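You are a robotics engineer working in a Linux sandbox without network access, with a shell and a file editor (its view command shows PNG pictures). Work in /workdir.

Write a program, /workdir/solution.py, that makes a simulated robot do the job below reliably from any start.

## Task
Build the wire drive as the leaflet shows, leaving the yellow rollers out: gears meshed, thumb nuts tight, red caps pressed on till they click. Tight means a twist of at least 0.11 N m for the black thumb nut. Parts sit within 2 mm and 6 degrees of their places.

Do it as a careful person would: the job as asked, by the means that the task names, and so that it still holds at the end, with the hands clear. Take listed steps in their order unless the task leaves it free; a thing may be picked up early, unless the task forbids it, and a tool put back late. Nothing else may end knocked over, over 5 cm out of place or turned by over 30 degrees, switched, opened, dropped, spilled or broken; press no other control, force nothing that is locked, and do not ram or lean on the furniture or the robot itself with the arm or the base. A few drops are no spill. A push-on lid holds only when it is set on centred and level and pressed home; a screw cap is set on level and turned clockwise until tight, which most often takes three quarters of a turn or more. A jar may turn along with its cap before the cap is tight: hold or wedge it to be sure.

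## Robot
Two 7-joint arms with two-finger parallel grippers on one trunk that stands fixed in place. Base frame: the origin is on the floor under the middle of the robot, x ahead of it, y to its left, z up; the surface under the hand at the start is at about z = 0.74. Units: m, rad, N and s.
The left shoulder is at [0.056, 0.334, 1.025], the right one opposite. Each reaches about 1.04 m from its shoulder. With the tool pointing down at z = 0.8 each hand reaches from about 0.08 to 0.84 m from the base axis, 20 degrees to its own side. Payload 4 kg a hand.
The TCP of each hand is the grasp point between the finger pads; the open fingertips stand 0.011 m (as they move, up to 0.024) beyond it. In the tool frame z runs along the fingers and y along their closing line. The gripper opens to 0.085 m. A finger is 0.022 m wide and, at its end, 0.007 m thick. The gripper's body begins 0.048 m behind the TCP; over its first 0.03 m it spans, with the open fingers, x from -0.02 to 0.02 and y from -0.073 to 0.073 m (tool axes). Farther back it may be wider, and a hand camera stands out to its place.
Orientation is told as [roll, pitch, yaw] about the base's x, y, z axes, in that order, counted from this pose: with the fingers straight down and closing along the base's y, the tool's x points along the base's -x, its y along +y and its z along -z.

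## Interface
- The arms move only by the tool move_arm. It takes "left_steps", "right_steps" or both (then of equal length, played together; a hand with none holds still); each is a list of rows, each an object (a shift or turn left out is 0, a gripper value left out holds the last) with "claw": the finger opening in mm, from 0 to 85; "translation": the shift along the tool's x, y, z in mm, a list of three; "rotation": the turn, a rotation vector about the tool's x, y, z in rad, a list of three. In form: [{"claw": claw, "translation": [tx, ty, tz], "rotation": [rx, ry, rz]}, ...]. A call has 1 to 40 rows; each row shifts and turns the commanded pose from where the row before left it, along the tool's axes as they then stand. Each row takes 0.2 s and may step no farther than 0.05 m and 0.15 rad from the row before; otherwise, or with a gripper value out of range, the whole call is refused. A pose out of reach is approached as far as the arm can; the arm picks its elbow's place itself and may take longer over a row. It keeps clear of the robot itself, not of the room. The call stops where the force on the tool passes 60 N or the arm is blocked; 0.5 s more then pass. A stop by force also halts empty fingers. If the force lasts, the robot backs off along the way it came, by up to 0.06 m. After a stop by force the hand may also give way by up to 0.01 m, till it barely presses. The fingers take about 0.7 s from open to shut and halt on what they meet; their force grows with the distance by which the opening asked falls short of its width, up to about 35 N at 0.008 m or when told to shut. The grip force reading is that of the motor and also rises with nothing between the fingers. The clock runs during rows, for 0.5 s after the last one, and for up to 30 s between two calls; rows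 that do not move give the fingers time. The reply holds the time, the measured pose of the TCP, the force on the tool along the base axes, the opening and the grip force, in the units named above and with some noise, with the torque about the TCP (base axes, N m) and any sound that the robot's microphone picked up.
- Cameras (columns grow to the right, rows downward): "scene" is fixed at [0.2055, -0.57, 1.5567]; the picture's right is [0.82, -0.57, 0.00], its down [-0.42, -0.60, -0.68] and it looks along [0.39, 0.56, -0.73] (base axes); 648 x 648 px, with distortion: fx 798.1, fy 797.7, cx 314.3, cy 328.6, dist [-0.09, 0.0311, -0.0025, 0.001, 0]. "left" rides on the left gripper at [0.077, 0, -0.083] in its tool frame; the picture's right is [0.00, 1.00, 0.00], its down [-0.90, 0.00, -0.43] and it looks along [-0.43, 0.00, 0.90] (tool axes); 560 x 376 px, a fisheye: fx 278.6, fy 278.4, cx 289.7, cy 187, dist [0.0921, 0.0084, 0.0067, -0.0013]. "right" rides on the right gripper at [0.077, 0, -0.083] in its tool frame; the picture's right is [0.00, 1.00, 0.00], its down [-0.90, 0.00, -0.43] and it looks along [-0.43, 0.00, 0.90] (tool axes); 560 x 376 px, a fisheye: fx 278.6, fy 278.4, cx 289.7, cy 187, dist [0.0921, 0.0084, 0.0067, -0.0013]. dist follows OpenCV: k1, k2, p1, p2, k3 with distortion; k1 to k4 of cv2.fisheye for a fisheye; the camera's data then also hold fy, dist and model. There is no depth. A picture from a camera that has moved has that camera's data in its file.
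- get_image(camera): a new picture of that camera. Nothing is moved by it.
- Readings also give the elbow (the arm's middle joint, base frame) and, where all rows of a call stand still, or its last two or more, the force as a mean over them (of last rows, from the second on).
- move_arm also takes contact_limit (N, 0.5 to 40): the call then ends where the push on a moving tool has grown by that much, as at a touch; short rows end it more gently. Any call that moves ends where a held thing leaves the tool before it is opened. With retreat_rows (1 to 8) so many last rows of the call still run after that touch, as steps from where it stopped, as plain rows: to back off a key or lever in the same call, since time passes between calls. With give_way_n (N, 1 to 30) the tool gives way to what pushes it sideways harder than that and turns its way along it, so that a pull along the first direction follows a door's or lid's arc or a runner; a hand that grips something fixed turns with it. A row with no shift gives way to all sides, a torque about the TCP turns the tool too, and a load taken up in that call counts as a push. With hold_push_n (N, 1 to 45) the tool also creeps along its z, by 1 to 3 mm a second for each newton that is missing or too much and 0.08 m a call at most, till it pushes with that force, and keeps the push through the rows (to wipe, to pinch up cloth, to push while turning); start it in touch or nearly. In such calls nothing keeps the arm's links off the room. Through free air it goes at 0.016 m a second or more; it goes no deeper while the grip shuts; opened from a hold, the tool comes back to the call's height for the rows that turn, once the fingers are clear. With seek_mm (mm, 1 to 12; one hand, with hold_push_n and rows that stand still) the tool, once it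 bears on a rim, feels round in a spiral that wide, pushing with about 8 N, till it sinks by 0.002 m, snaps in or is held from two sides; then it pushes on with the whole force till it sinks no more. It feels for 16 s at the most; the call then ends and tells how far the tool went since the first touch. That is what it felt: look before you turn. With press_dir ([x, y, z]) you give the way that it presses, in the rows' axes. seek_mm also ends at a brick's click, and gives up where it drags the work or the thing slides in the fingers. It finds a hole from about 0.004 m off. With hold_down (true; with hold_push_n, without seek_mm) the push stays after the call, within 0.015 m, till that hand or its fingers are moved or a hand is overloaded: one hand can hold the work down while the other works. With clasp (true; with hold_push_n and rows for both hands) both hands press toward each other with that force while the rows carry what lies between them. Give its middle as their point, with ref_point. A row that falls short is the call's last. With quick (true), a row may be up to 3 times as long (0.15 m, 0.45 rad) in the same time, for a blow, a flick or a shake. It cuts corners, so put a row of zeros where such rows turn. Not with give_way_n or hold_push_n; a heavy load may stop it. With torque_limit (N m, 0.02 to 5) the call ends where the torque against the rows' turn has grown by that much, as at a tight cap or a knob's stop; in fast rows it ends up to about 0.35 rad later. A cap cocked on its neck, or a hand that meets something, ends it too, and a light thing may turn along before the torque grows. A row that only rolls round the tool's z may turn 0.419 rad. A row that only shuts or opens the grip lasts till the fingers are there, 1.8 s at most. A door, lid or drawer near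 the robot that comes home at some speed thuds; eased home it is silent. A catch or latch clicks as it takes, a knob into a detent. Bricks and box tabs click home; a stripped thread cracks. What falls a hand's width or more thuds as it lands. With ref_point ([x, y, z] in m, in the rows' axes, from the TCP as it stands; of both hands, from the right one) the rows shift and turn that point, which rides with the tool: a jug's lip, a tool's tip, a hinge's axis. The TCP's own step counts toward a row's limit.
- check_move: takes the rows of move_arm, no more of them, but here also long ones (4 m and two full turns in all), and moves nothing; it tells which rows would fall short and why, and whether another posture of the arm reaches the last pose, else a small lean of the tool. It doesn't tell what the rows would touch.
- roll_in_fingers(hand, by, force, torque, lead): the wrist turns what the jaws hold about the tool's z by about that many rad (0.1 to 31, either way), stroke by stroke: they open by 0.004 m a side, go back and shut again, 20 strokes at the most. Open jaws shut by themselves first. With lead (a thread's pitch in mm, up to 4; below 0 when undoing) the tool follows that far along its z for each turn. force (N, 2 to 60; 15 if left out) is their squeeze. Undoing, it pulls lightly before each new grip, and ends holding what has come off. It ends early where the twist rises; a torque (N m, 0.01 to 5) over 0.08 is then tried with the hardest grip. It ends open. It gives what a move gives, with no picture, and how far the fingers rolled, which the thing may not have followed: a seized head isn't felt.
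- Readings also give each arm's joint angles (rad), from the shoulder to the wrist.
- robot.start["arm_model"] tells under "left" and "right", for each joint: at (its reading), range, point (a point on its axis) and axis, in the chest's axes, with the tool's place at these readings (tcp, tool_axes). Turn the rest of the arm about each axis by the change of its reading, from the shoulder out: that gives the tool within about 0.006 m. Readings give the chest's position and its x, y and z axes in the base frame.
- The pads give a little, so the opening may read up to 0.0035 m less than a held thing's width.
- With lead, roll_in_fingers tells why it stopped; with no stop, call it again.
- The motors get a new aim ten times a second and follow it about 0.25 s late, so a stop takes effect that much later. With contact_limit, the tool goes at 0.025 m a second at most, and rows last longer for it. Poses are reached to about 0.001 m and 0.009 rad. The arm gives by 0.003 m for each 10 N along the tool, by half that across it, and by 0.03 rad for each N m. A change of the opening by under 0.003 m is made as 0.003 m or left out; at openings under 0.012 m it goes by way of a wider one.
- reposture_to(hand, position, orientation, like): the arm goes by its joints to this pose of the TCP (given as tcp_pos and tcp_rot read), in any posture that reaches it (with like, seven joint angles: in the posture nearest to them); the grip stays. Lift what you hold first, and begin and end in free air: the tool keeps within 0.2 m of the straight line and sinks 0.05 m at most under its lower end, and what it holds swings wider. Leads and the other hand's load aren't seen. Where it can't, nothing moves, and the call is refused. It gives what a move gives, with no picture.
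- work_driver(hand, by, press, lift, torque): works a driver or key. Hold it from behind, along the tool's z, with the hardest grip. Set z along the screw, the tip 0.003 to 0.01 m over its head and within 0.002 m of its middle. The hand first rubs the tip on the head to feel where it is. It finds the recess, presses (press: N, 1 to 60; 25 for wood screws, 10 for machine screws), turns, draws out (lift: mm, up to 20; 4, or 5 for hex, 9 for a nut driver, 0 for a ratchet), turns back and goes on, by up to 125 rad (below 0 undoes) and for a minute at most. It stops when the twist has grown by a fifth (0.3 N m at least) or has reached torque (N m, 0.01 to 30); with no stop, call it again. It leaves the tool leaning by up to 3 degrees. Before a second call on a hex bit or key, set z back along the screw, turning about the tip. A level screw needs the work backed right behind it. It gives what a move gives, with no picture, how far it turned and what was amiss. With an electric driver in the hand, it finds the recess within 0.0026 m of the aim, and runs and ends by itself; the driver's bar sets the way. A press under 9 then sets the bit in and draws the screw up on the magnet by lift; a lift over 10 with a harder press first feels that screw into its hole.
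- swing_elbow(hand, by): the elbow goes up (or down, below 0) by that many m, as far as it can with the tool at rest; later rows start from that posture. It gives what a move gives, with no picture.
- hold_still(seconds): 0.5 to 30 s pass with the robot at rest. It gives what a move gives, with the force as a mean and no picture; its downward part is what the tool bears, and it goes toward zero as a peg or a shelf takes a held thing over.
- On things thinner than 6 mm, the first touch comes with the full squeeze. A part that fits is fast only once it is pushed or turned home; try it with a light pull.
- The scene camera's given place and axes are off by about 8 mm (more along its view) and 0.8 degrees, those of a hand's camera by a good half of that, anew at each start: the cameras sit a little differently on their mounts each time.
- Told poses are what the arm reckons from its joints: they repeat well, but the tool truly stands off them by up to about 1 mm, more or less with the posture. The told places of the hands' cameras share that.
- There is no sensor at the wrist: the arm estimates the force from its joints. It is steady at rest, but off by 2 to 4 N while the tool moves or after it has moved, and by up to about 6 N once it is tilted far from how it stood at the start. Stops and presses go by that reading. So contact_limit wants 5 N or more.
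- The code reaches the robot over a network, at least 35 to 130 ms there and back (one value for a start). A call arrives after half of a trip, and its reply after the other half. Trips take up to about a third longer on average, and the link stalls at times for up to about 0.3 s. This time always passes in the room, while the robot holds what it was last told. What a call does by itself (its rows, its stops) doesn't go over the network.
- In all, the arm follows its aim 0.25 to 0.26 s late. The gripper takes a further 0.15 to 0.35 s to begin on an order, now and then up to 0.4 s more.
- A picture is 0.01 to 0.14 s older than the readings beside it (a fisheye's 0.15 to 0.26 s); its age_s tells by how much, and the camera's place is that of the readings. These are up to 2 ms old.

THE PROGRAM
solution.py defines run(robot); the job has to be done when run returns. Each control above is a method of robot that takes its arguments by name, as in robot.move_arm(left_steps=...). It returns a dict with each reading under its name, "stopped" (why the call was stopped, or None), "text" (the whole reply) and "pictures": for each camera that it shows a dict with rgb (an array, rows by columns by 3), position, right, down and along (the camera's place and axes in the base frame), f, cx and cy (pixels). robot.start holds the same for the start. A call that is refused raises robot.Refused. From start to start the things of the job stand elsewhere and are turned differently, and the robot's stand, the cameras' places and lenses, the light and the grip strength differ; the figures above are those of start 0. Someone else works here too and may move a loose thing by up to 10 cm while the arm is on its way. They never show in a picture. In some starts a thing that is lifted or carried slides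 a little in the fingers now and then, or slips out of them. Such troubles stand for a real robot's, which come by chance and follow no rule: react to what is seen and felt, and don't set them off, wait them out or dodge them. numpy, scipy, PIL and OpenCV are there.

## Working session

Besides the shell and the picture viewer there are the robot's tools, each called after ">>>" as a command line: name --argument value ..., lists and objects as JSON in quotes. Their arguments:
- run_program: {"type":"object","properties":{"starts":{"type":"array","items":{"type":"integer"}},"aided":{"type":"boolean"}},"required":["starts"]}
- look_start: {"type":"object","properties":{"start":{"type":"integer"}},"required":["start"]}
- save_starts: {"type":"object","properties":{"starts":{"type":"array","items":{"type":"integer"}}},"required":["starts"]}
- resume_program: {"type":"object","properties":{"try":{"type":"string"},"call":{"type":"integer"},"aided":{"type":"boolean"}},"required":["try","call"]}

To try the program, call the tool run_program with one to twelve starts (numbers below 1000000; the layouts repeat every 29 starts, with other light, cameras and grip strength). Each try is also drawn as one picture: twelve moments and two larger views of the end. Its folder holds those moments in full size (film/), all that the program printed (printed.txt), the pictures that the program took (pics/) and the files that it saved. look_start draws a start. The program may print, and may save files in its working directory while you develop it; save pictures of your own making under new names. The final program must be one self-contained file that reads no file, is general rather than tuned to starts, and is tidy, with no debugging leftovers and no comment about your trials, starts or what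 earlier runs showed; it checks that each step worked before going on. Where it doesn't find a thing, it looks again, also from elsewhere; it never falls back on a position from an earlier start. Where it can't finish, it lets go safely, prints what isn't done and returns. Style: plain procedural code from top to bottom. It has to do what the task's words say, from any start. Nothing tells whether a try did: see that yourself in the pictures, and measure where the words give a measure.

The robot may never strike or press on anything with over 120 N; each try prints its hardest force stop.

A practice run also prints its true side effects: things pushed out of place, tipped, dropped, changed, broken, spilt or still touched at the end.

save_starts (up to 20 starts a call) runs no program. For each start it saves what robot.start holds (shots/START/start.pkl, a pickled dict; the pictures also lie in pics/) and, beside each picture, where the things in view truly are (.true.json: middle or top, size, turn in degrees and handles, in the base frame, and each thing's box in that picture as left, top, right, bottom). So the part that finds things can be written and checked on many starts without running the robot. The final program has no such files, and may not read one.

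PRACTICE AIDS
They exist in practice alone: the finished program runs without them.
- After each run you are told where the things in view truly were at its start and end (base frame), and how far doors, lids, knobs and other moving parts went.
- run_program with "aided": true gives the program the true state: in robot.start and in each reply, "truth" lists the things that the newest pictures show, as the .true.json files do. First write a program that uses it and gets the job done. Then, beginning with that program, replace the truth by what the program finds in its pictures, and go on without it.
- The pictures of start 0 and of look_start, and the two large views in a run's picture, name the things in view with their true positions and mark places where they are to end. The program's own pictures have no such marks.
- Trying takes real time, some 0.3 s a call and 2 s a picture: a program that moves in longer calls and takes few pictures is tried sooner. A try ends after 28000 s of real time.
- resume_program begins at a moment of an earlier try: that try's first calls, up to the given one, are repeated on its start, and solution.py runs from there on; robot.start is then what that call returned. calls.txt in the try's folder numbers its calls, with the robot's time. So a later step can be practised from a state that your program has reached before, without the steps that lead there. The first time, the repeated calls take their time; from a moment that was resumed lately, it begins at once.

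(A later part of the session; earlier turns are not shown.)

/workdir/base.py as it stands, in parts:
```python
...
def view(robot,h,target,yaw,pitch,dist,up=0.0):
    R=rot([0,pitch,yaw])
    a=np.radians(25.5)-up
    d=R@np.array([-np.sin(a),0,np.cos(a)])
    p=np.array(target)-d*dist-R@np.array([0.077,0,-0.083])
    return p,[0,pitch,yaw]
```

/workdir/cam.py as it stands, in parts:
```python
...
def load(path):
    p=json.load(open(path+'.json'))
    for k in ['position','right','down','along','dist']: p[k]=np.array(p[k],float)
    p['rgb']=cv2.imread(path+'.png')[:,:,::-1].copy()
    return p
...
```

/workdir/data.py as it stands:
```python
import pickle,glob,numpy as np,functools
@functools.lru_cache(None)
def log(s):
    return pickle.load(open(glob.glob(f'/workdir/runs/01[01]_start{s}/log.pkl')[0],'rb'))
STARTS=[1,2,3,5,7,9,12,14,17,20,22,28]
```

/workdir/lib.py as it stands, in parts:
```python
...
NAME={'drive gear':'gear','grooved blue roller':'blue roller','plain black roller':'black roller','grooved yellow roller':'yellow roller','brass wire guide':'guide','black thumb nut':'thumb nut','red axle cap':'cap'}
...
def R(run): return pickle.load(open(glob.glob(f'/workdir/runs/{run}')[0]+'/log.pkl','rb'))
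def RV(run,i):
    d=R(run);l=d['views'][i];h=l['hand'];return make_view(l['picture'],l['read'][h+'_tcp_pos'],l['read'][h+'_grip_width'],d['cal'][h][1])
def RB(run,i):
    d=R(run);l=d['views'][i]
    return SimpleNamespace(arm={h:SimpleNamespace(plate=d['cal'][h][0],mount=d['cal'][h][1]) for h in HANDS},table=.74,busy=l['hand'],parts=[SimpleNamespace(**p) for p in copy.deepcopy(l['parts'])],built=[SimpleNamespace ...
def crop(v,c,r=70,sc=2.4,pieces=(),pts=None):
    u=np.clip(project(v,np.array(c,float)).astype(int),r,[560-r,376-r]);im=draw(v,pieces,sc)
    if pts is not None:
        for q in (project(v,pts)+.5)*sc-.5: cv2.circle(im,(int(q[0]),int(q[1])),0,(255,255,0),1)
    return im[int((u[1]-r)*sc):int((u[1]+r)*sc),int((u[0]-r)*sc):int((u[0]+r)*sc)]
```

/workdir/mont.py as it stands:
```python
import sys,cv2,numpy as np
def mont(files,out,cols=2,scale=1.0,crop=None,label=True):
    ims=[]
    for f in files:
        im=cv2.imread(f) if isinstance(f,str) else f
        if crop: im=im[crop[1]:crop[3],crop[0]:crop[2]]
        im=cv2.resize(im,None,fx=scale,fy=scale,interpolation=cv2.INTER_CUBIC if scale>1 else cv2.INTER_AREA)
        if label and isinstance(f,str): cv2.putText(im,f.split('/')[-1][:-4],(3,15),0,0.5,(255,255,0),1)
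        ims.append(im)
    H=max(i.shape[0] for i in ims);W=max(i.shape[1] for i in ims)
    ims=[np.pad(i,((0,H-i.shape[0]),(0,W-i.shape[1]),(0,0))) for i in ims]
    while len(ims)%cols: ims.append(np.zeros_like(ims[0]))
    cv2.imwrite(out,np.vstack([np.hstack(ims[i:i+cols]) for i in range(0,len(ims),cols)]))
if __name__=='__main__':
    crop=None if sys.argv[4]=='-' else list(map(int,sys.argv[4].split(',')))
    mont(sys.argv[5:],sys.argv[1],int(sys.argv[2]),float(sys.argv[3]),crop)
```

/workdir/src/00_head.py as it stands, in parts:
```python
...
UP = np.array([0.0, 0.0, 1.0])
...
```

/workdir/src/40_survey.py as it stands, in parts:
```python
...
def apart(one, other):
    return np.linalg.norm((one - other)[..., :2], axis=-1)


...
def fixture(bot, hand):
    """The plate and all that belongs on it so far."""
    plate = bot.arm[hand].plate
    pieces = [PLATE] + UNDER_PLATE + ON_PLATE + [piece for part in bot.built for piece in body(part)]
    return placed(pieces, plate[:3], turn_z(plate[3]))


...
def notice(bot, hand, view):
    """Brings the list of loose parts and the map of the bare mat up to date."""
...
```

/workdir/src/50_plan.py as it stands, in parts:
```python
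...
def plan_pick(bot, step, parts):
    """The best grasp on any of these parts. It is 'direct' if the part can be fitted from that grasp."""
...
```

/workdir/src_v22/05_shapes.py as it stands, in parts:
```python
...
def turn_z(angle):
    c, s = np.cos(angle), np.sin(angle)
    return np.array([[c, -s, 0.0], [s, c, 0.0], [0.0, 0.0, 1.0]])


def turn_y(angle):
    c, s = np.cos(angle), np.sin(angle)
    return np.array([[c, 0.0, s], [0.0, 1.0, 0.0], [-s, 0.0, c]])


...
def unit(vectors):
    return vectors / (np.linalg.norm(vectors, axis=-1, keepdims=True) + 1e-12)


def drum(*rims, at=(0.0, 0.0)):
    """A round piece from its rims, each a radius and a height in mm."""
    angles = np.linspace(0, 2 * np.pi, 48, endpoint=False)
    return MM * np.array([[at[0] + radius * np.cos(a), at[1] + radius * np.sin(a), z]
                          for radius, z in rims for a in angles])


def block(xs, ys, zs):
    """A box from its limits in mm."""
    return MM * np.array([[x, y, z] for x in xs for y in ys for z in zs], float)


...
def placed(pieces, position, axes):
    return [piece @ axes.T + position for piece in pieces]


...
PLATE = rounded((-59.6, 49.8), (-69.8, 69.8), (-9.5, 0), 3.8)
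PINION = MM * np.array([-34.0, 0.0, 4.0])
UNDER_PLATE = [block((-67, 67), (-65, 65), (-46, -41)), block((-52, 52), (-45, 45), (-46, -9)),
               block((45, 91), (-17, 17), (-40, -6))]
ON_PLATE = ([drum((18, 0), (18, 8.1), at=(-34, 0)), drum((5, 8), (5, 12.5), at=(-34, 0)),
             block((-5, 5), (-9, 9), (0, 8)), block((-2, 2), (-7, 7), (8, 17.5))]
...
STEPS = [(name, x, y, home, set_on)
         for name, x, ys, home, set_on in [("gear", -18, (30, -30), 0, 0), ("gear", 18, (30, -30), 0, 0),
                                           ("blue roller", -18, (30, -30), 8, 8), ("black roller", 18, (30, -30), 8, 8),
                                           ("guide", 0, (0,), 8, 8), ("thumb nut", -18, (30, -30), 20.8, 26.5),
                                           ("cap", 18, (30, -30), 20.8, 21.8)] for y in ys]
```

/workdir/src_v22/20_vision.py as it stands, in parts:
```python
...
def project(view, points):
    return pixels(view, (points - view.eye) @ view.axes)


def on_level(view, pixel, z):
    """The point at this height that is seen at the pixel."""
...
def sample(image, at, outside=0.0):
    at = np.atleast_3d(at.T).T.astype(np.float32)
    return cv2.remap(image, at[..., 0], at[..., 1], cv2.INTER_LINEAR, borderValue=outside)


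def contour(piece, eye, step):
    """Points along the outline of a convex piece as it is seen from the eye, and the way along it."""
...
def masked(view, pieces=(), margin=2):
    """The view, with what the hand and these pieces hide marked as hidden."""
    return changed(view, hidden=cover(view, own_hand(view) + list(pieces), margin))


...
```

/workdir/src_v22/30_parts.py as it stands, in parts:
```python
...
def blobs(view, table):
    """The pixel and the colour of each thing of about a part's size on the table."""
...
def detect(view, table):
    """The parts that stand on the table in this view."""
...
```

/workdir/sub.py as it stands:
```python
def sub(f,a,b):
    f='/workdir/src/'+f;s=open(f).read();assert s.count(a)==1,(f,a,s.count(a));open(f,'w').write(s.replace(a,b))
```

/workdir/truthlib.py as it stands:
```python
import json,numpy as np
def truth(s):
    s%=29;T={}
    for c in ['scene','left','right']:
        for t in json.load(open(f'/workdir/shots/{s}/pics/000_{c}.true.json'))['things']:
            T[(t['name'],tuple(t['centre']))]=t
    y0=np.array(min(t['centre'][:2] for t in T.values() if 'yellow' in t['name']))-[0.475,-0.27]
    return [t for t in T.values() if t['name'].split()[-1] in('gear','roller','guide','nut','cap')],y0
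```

View /workdir/v/a.png

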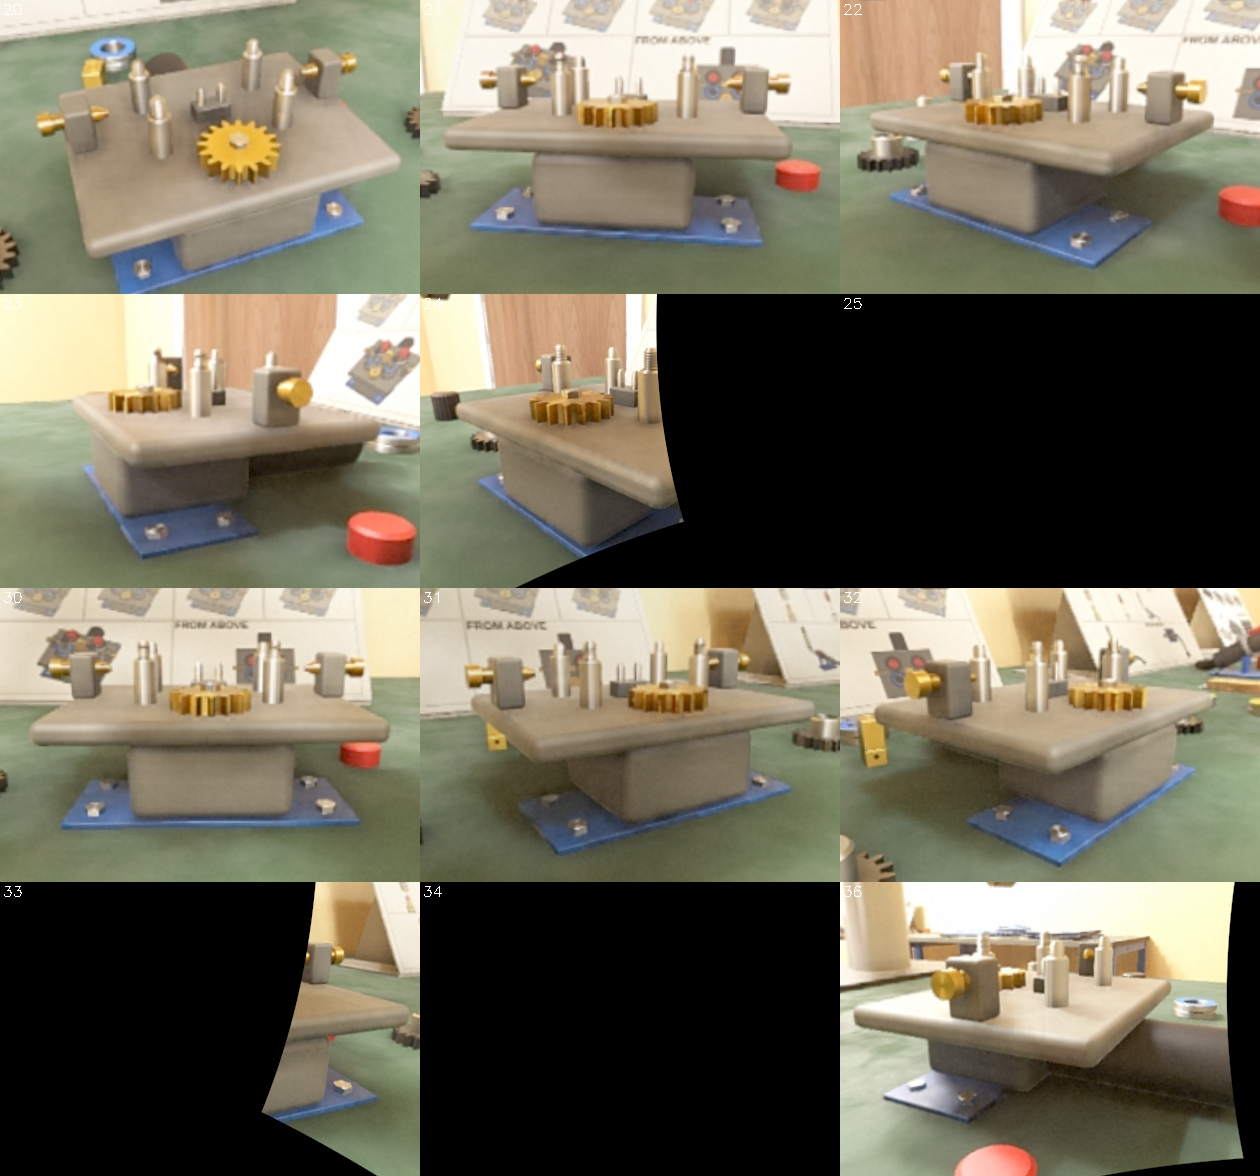

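```bash
cd /workdir && cat > /tmp/a.py <<'E'
import sys; sys.path.insert(0,'/workdir')
from lib import *
r='024_start4'
d=R(r)
motor=drum((16.5,-9),(16.5,91))@turn_y(np.pi/2).T+[0,0,-.026]
U=[block((-62,-6),(-62,62),(-46,-43)),block((-58,-10),(-35,35),(-43,-9)),motor]+[drum((5,-43),(5,-38),at=(x,y)) for x in(-52,-16) for y in (-50,50)]
def rect(v,c,pieces,half=.11,n=620):
    z=unit(c-v.eye);x=unit(np.cross(z,UP));y=np.cross(z,x);D=np.linalg.norm(c-v.eye)
    g=np.linspace(-half,half,n);a=int(n*.25);P=c+g[None,:,None]*x+g[a:int(n*.8),None,None]*y
    im=sample(v.rgb,project(v,P))
    im=np.uint8(np.clip(255*(im/255)**.6,0,255))[:,:,::-1].copy()
    for p in pieces:
        q=contour(p,v.eye,.001)[0]-v.eye;q=q*D/(q@z)[:,None]
        u=np.stack([q@x,q@y],1);u=(u+half)/(2*half)*(n-1)-[0,a]
        cv2.polylines(im,[np.int32(u*16)],True,(0,0,255),1,cv2.LINE_AA,4)
    return im
ims=[]
for i in (21,23,32,36,26,27,35,7):
    l=d['views'][i];v=RV(r,i);p=d['cal'][l['hand']][0];c=p[:3]-.02*UP+[.01,0,0]
    im=rect(v,c,placed(U+[PLATE],p[:3],turn_z(p[3])));cv2.putText(im,str(i),(2,14),0,.5,(255,255,255));ims.append(im)
mont(ims,'v/a.png',2)
E
python3 /tmp/a.py
```

```text
(no output)
```

View /workdir/v/a.png

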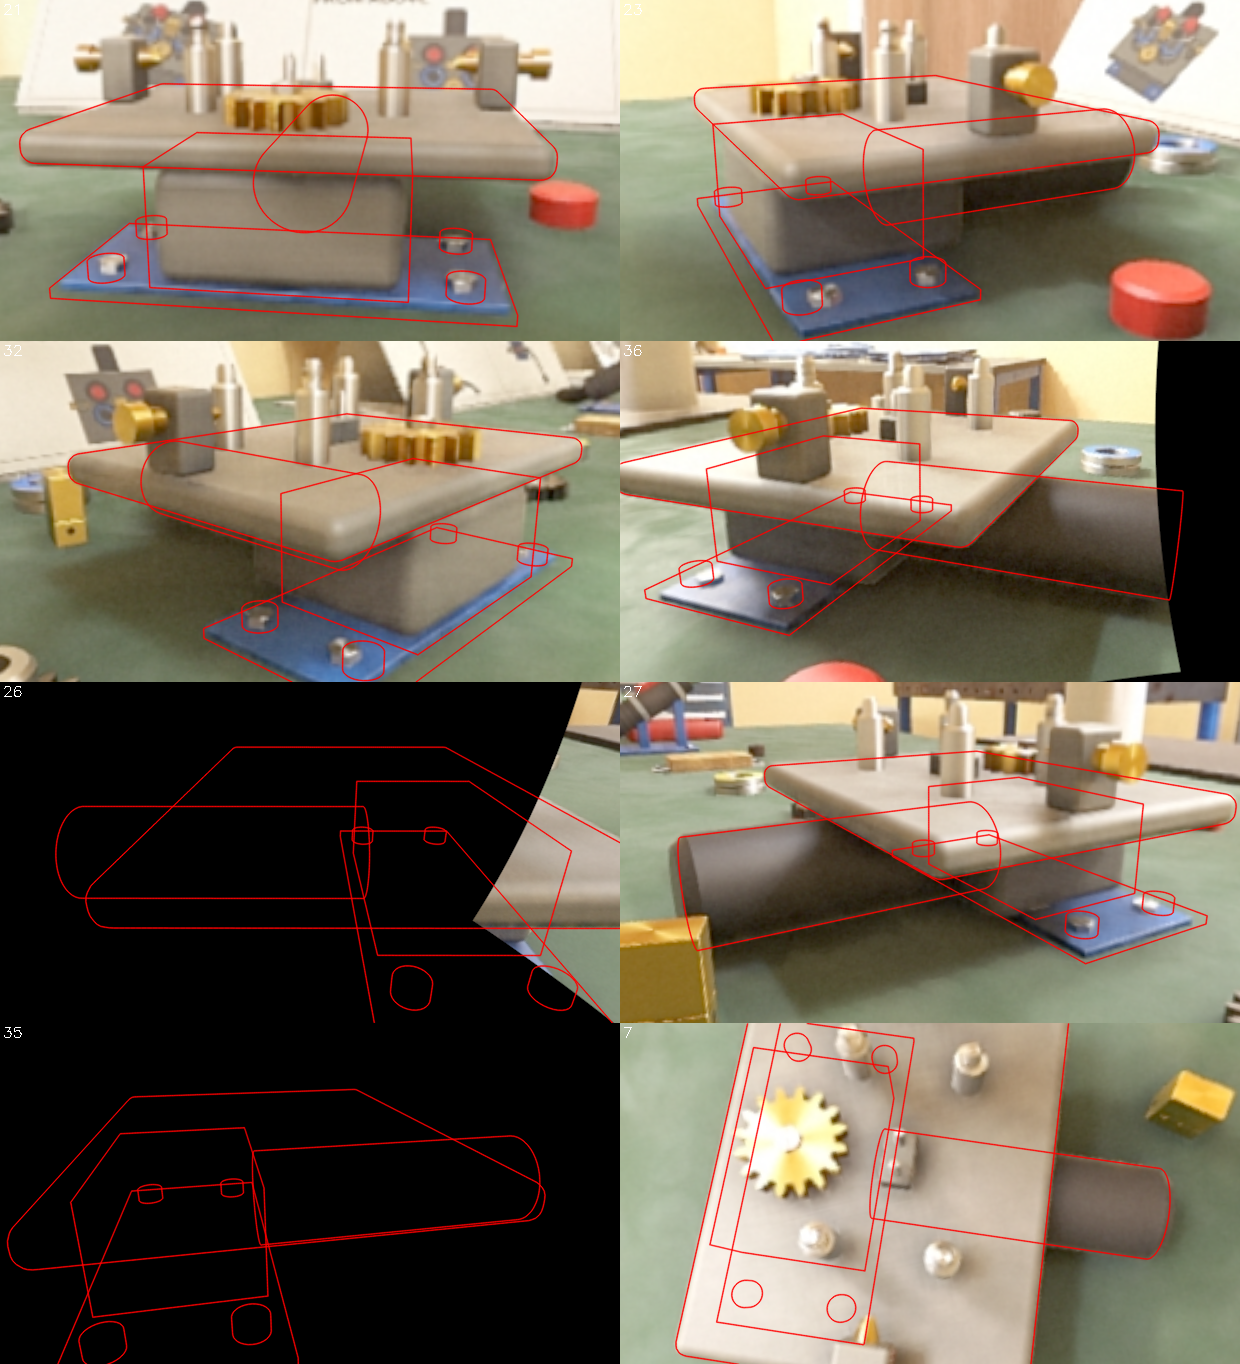

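```bash
cd /workdir && python3 - <<'E'
from sub import sub
sub('05_shapes.py','''UNDER_PLATE = [block((-67, 67), (-65, 65), (-46, -41)), block((-52, 52), (-45, 45), (-46, -9)),
               block((45, 91), (-17, 17), (-40, -6))]
''','''UNDER_PLATE = [block((-56, -4), (-63, 63), (-46, -42)), block((-51, -11), (-55, 55), (-43, -39)),
               block((-55, 7), (-35, 35), (-43, -9)), drum((17.3, 5), (17.3, 93), at=(27, 0)) @ turn_y(np.pi / 2).T]
''')
E
cat > /tmp/a.py <<'E'
import sys; sys.path.insert(0,'/workdir')
from lib import *
r='023_start35'
d=R(r); c=np.array([.641,.05,.746])
bot=RB(r,20);bot.parts=[];bot.bare[:]=False
for i in list(range(20))+list(range(85,106)):
    l=d['views'][i];v=RV(r,i)
    notice(bot,l['hand'],v)
    print(i,[(p.position,p.votes,p.clarity) for p in bot.parts if apart(p.position,c)<.02])
bot=RB(r,106)
p=SimpleNamespace(name='cap',position=c,axes=np.eye(3),failures=[],votes={'cap':1});bot.parts=[p]
g=plan_pick(bot,STEPS[-1],[p]);print(g.hand,g.pose,g.free,g.direct,g.cost)
E
python3 /tmp/a.py | uniq -f1
```

```text
0 [(array([0.64, 0.05, 0.75]), {'cap': np.float64(0.003976185005949148)}, np.float64(0.15243542600426147))]
1 [(array([0.64, 0.05, 0.75]), {'cap': np.float64(0.0817133852352424)}, np.float64(0.4635950016781086))]
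7 [(array([0.64, 0.05, 0.75]), {'cap': np.float64(0.0817133852352424), 'guide': np.float64(0.043490467639908346)}, np.float64(0.4635950016781086))]
8 [(array([0.64, 0.05, 0.75]), {'cap': np.float64(0.0817133852352424), 'guide': np.float64(0.15178285073736703)}, np.float64(0.6871803719785826))]
16 [(array([0.64, 0.05, 0.75]), {'cap': np.float64(0.09714108117197703), 'guide': np.float64(0.15178285073736703)}, np.float64(0.6871803719785826))]
17 [(array([0.64, 0.05, 0.75]), {'cap': np.float64(0.10330816381581222), 'guide': np.float64(0.15178285073736703)}, np.float64(0.6871803719785826))]
18 [(array([0.64, 0.05, 0.75]), {'cap': np.float64(0.10330816381581222), 'guide': np.float64(0.15966154369602706)}, np.float64(0.6871803719785826))]
90 [(array([0.64, 0.05, 0.75]), {'cap': np.float64(0.13438773690537356), 'guide': np.float64(0.15966154369602706)}, np.float64(0.6871803719785826))]
91 [(array([0.64, 0.05, 0.75]), {'cap': np.float64(0.13733081416907678), 'guide': np.float64(0.15966154369602706)}, np.float64(0.6871803719785826))]
92 [(array([0.64, 0.05, 0.75]), {'cap': np.float64(0.21179475853927235), 'guide': np.float64(0.15966154369602706)}, np.float64(0.6871803719785826))]
95 [(array([0.64, 0.05, 0.75]), {'cap': np.float64(0.26793292764207793), 'guide': np.float64(0.15966154369602706)}, np.float64(0.6871803719785826))]
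97 [(array([0.64, 0.05, 0.75]), {'cap': np.float64(0.3385231323103068), 'guide': np.float64(0.15966154369602706)}, np.float64(0.6871803719785826))]
99 [(array([0.64, 0.05, 0.75]), {'cap': np.float64(0.3662522503746854), 'guide': np.float64(0.15966154369602706)}, np.float64(0.6871803719785826))]
100 [(array([0.64, 0.05, 0.75]), {'cap': np.float64(0.6518747720381863), 'guide': np.float64(0.15966154369602706)}, np.float64(0.9425887677550038))]
101 [(array([0.64, 0.05, 0.75]), {'cap': np.float64(0.9171681285414242), 'guide': np.float64(0.15966154369602706)}, np.float64(0.883437999446971))]
104 [(array([0.64, 0.05, 0.75]), {'cap': np.float64(1.2221625330365538), 'guide': np.float64(0.15966154369602706)}, np.float64(0.928733693260319))]
105 [(array([0.64, 0.05, 0.75]), {'cap': np.float64(1.4426165706789822), 'guide': np.float64(0.15966154369602706)}, np.float64(0.7573896115307696))]
right [ 0.64  0.05  0.77 -2.86  0.  ] 0.0013453032968661072 True 9.783643868232689
```

```bash
cd /workdir && cat truthlib.py | head -20; cat > t_col2.py <<'E'
from lib import *
import json,re,collections
S=collections.defaultdict(list)
def truth0(s):
    T={}
    for f in glob.glob(f'/workdir/shots/{s%29}/pics/*.true.json'):
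        t=json.load(open(f)); t=t if isinstance(t,list) else t.get('things',t)
        for x in t:
            if x['name'] in NAME: T[tuple(x['centre'])]=NAME[x['name']]
    return T
if __name__=='__main__':
    _c=colour_of
    def colour_of(view,window,inside):
        red,yellow=view.red[window][inside],view.yellow[window][inside]
        return (_c(view,window,inside),*np.percentile(red,[30,50,70]),*np.percentile(yellow,[20,50,80]),np.percentile(red-1.5*yellow,60))
    for f in sorted(glob.glob('runs/02[0-9]_start*/log.pkl')):
        r=f.split('/')[1]; s=int(r.split('start')[1]); d=R(r); T=truth0(s)
        if d['cal']['right'][0] is None: continue
        for i in range(min(20,len(d['views']))):
            l=d['views'][i]
            if l['by'][-2] not in('find_plate','survey'): continue
            bot=RB(r,i); v=masked(RV(r,i),fixture(bot,l['hand']))
            for px,c in blobs(v,.74):
                p=on_level(v,px,.75)
                k=min(T,key=lambda k:apart(np.array(k),p))
                if apart(np.array(k),p)<.01: S[T[k]].append(c+(r,i))
    pickle.dump(dict(S),open('/tmp/col.pkl','wb'))
    for k,v in S.items():
        a=np.array([x[1:8] for x in v]); print(k,len(v),dict(collections.Counter(x[0] for x in v)))
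        for q in (0,1,50,99,100): print('   ',q,np.percentile(a,q,axis=0))
E
python3 t_col2.py
```

```text
import json,numpy as np
def truth(s):
    s%=29;T={}
    for c in ['scene','left','right']:
        for t in json.load(open(f'/workdir/shots/{s}/pics/000_{c}.true.json'))['things']:
            T[(t['name'],tuple(t['centre']))]=t
    y0=np.array(min(t['centre'][:2] for t in T.values() if 'yellow' in t['name']))-[0.475,-0.27]
    return [t for t in T.values() if t['name'].split()[-1] in('gear','roller','guide','nut','cap')],y0Traceback (most recent call last):
  File "/workdir/t_col2.py", line 26, in <module>
    if apart(np.array(k),p)<.01: S[T[k]].append(c+(r,i))
                                                ~^~~~~~
TypeError: can only concatenate str (not "tuple") to str
```

```bash
cd /workdir && sed -i 's/^    for f in sorted(glob.glob(.runs/    import lib; lib.colour_of=colour_of\n&/' t_col2.py && python3 t_col2.py
```

```text
blue roller 456 {'blue': 455, 'grey': 1}
    0 [-0.48 -0.36 -0.17 -0.94 -0.79 -0.51  0.5 ]
    1 [-0.44 -0.25 -0.04 -0.9  -0.75 -0.42  0.56]
    50 [-0.27 -0.07  0.12 -0.79 -0.58 -0.23  0.81]
    99 [ 0.01  0.13  0.21 -0.46 -0.38 -0.07  0.98]
    100 [ 0.08  0.18  0.23 -0.44 -0.25  0.05  1.01]
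gear 876 {'grey': 876}
    0 [ 0.11  0.14  0.18 -0.37 -0.31 -0.25  0.26]
    1 [ 0.14  0.17  0.2  -0.33 -0.27 -0.2   0.31]
    50 [ 0.29  0.34  0.38 -0.14 -0.03  0.06  0.44]
    99 [ 0.36  0.41  0.44 -0.03  0.07  0.18  0.63]
    100 [0.42 0.44 0.48 0.07 0.13 0.24 0.67]
black roller 422 {'grey': 422}
    0 [ 0.16  0.17  0.19 -0.31 -0.29 -0.26  0.37]
    1 [ 0.17  0.19  0.2  -0.29 -0.26 -0.19  0.4 ]
    50 [ 0.2   0.25  0.28 -0.22 -0.17 -0.08  0.54]
    99 [ 0.25  0.31  0.36 -0.14 -0.03  0.1   0.64]
    100 [ 0.28  0.33  0.38 -0.09 -0.    0.15  0.68]
cap 510 {'red': 507, 'brass': 3}
    0 [ 0.1   0.3   0.69 -0.32 -0.27 -0.13  0.86]
    1 [ 0.52  0.58  0.85 -0.27 -0.24 -0.1   0.95]
    50 [ 1.27  1.42  1.5  -0.04  0.01  0.07  1.4 ]
    99 [1.62 1.7  1.74 0.12 0.2  0.27 1.59]
    100 [1.68 1.72 1.82 0.2  0.27 0.35 1.6 ]
yellow roller 444 {'brass': 393, 'grey': 51}
    0 [ 0.14  0.15  0.18 -0.22 -0.16  0.01 -0.54]
    1 [ 0.15  0.17  0.2  -0.2  -0.06  0.08 -0.49]
    50 [ 0.25  0.28  0.3  -0.09  0.45  0.72 -0.06]
    99 [0.3  0.35 0.37 0.09 0.7  1.15 0.4 ]
    100 [0.36 0.41 0.44 0.39 0.8  1.27 0.52]
thumb nut 337 {'grey': 337}
    0 [ 0.16  0.18  0.19 -0.29 -0.28 -0.17  0.22]
    1 [ 0.18  0.19  0.21 -0.27 -0.26 -0.15  0.27]
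    50 [ 0.26  0.3   0.33 -0.18 -0.14 -0.08  0.55]
    99 [ 0.33  0.36  0.38 -0.04  0.03  0.1   0.63]
    100 [0.34 0.38 0.4  0.   0.05 0.12 0.66]
guide 184 {'brass': 184}
    0 [ 0.24  0.26  0.34  0.24  0.51  0.65 -1.29]
    1 [ 0.3   0.34  0.37  0.25  0.58  0.83 -1.18]
    50 [ 0.41  0.44  0.48  0.63  0.87  1.09 -0.78]
    99 [ 0.53  0.58  0.64  0.93  1.1   1.35 -0.41]
    100 [ 0.54  0.61  0.68  0.95  1.13  1.43 -0.31]
```

```bash
cd /workdir && cat > /tmp/a.py <<'E'
import sys; sys.path.insert(0,'/workdir')
from t_col2 import *
S=pickle.load(open('/tmp/col.pkl','rb'))
bad=[x for x in S['yellow roller'] if x[0]=='grey']
print(collections.Counter(x[8] for x in bad))
ims=[]
for x in bad[::2][:24]:
    r,i=x[8:];v=RV(r,i);T=truth0(int(r.split('start')[1]))
    c=np.mean([k for k in T if T[k]=='yellow roller'],0)
    im=crop(v,c,65,1.6).copy();cv2.putText(im,'%s %d %.2f'%(r[9:],i,x[6]),(2,14),0,.45,(255,255,255));ims.append(im)
mont(ims,'v/a.png',6)
E
python3 /tmp/a.py; grep -h "part yellow\|yellow roller:" runs/023*/dbg.txt | cut -c1-120
```

```text
Counter({'020_start3': 18, '024_start4': 16, '020_start5': 9, '020_start2': 7, '023_start44': 1})
  67.8 part yellow roller [ 0.475 -0.219  0.746] 0.748 {yellow roller: 6.294, guide: 0.011}
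  67.8 part yellow roller [ 0.544 -0.22   0.746] 0.805 {yellow roller: 9.029}
  64.7 part yellow roller [ 0.592 -0.27   0.746] 0.768 {yellow roller: 7.859}
  64.7 part yellow roller [ 0.523 -0.27   0.746] 0.752 {yellow roller: 4.899}
  63.4 part yellow roller [ 0.516 -0.455  0.745] 0.264 {yellow roller: 0.042}
  63.4 part yellow roller [ 0.541 -0.32   0.745] 0.771 {yellow roller: 7.671}
  63.4 part yellow roller [ 0.472 -0.321  0.745] 0.780 {yellow roller: 6.001, guide: 0.024}
  64.8 part yellow roller [ 0.473 -0.223  0.746] 0.752 {yellow roller: 5.295, black roller: 0.003, guide: 0.009}
  64.8 part yellow roller [ 0.542 -0.221  0.746] 0.788 {yellow roller: 7.148}
  62.8 part yellow roller [ 0.567 -0.447  0.745] 0.185 {yellow roller: 0.026}
  62.8 part yellow roller [ 0.542 -0.321  0.746] 0.766 {yellow roller: 7.803, guide: 0.003}
  62.8 part yellow roller [ 0.472 -0.32   0.746] 0.712 {yellow roller: 5.245}
  75.7 part yellow roller [ 0.474 -0.12   0.746] 0.733 {yellow roller: 4.067, guide: 0.014}
  75.7 part yellow roller [ 0.543 -0.121  0.746] 0.786 {yellow roller: 6.782, guide: 0.018}
  64.5 part yellow roller [ 0.594 -0.268  0.746] 0.778 {yellow roller: 7.095}
  64.5 part yellow roller [ 0.525 -0.268  0.746] 0.789 {yellow roller: 3.472, black roller: 0.008}
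  64.1 part guide [ 0.509 -0.342  0.754] 0.540 {guide: 0.036, yellow roller: 0.021}
  64.1 part yellow roller [ 0.546 -0.221  0.747] 0.773 {yellow roller: 7.539, guide: 0.007}
  64.1 part yellow roller [ 0.479 -0.222  0.747] 0.734 {yellow roller: 5.241, guide: 0.002}
```

View /workdir/v/a.png

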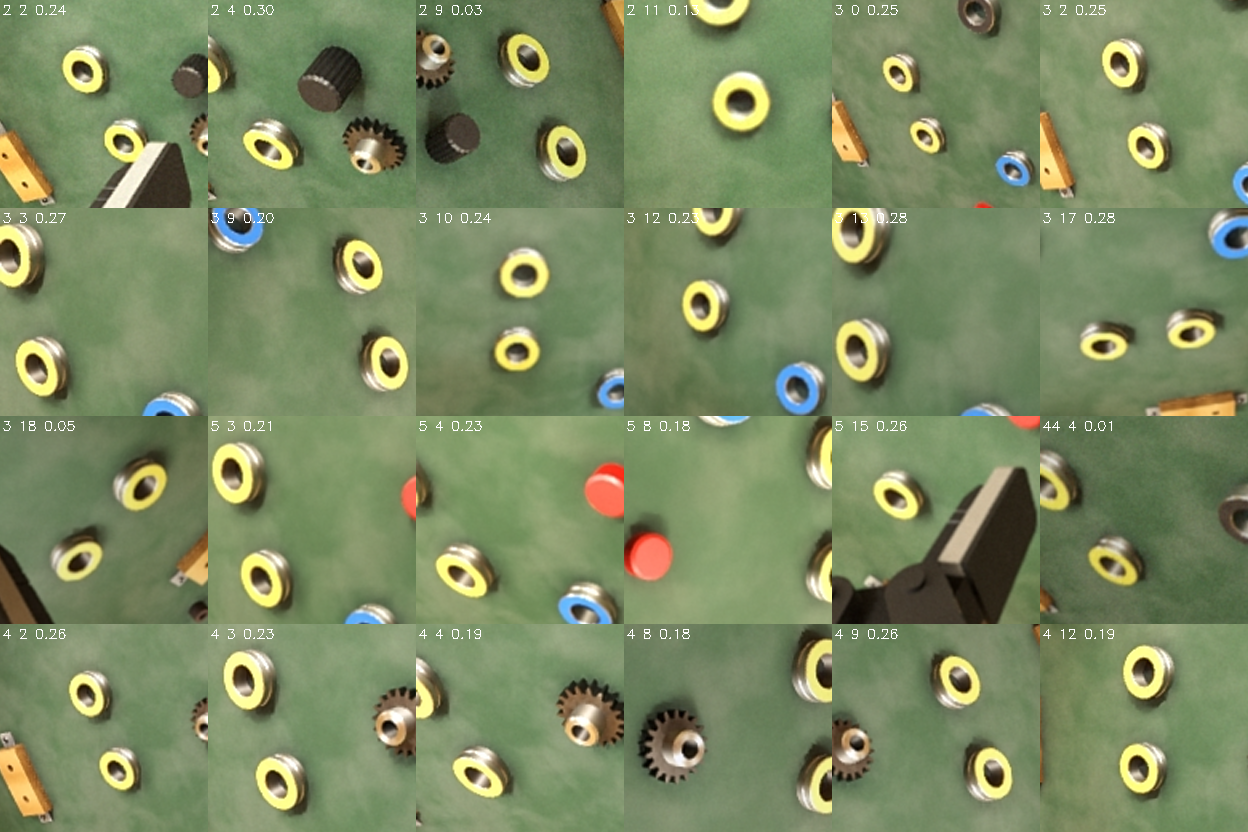

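```bash
cd /workdir && cat > /tmp/a.py <<'E'
import sys; sys.path.insert(0,'/workdir')
from t_col2 import *
S=collections.defaultdict(list)
for f in sorted(glob.glob('runs/02[0-9]_start*/log.pkl')):
    r=f.split('/')[1]; s=int(r.split('start')[1]); d=R(r); T=truth0(s)
    if d['cal']['right'][0] is None: continue
    for i in range(min(20,len(d['views']))):
        l=d['views'][i]
        if l['by'][-2] not in('find_plate','survey'): continue
        bot=RB(r,i); v=masked(RV(r,i),fixture(bot,l['hand']))
        for p in detect(v,.74):
            k=min(T,key=lambda k:apart(np.array(k),p.position))
            if apart(np.array(k),p.position)<.01 and 'roller' in p.name:
                at=project(v,p.position+drum((13.7,6)))
                y=sample(v.yellow,at)[0];g=sample(v.rgb,at)[0,:,1]
                S[T[k]].append((p.name,np.median(y),np.percentile(y,75),np.median(g),p.clarity,r,i))
for k,v in S.items():
    a=np.array([x[1:5] for x in v]); print(k,len(v),dict(collections.Counter(x[0] for x in v)))
    for q in (0,1,5,50,95,99,100): print('   ',q,np.percentile(a,q,axis=0))
E
time python3 /tmp/a.py
```

```text
blue roller 441 {'blue roller': 441}
    0 [-0.94 -0.93 59.6   0.11]
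    1 [-0.93 -0.91 69.85  0.23]
    5 [-0.91 -0.89 78.76  0.34]
    50 [ -0.81  -0.77 133.89   0.8 ]
    95 [ -0.58  -0.5  182.33   1.04]
    99 [ -0.46   0.   215.83   1.13]
    100 [ -0.42   0.   227.78   1.23]
black roller 383 {'black roller': 383}
    0 [-0.29 -0.29 34.96  0.21]
    1 [-0.29 -0.28 36.62  0.29]
    5 [-0.27 -0.26 41.    0.43]
    50 [-0.17 -0.15 67.68  0.83]
    95 [ -0.06  -0.01 161.77   1.11]
    99 [ -0.     0.03 181.97   1.23]
    100 [  0.06   0.09 201.93   1.34]
yellow roller 394 {'yellow roller': 354, 'black roller': 40}
    0 [  0.02   0.15 152.96   0.16]
    1 [  0.16   0.2  160.46   0.24]
    5 [  0.22   0.25 171.64   0.37]
    50 [  0.74   0.84 217.08   0.75]
    95 [  1.13   1.31 254.14   0.82]
    99 [  1.35   1.52 254.57   0.88]
    100 [  1.74   2.02 254.89   0.93]
gear 56 {'black roller': 56}
    0 [-0.04 -0.01 40.26  0.17]
    1 [-0.04 -0.01 42.76  0.17]
    5 [-0.04 -0.   52.4   0.19]
    50 [ 0.01  0.05 90.67  0.69]
    95 [  0.06   0.11 120.32   0.85]
    99 [  0.09   0.13 134.28   0.88]
    100 [  0.11   0.15 138.68   0.88]
real	1m14.102s
user	1m13.552s
sys	0m0.631s
```

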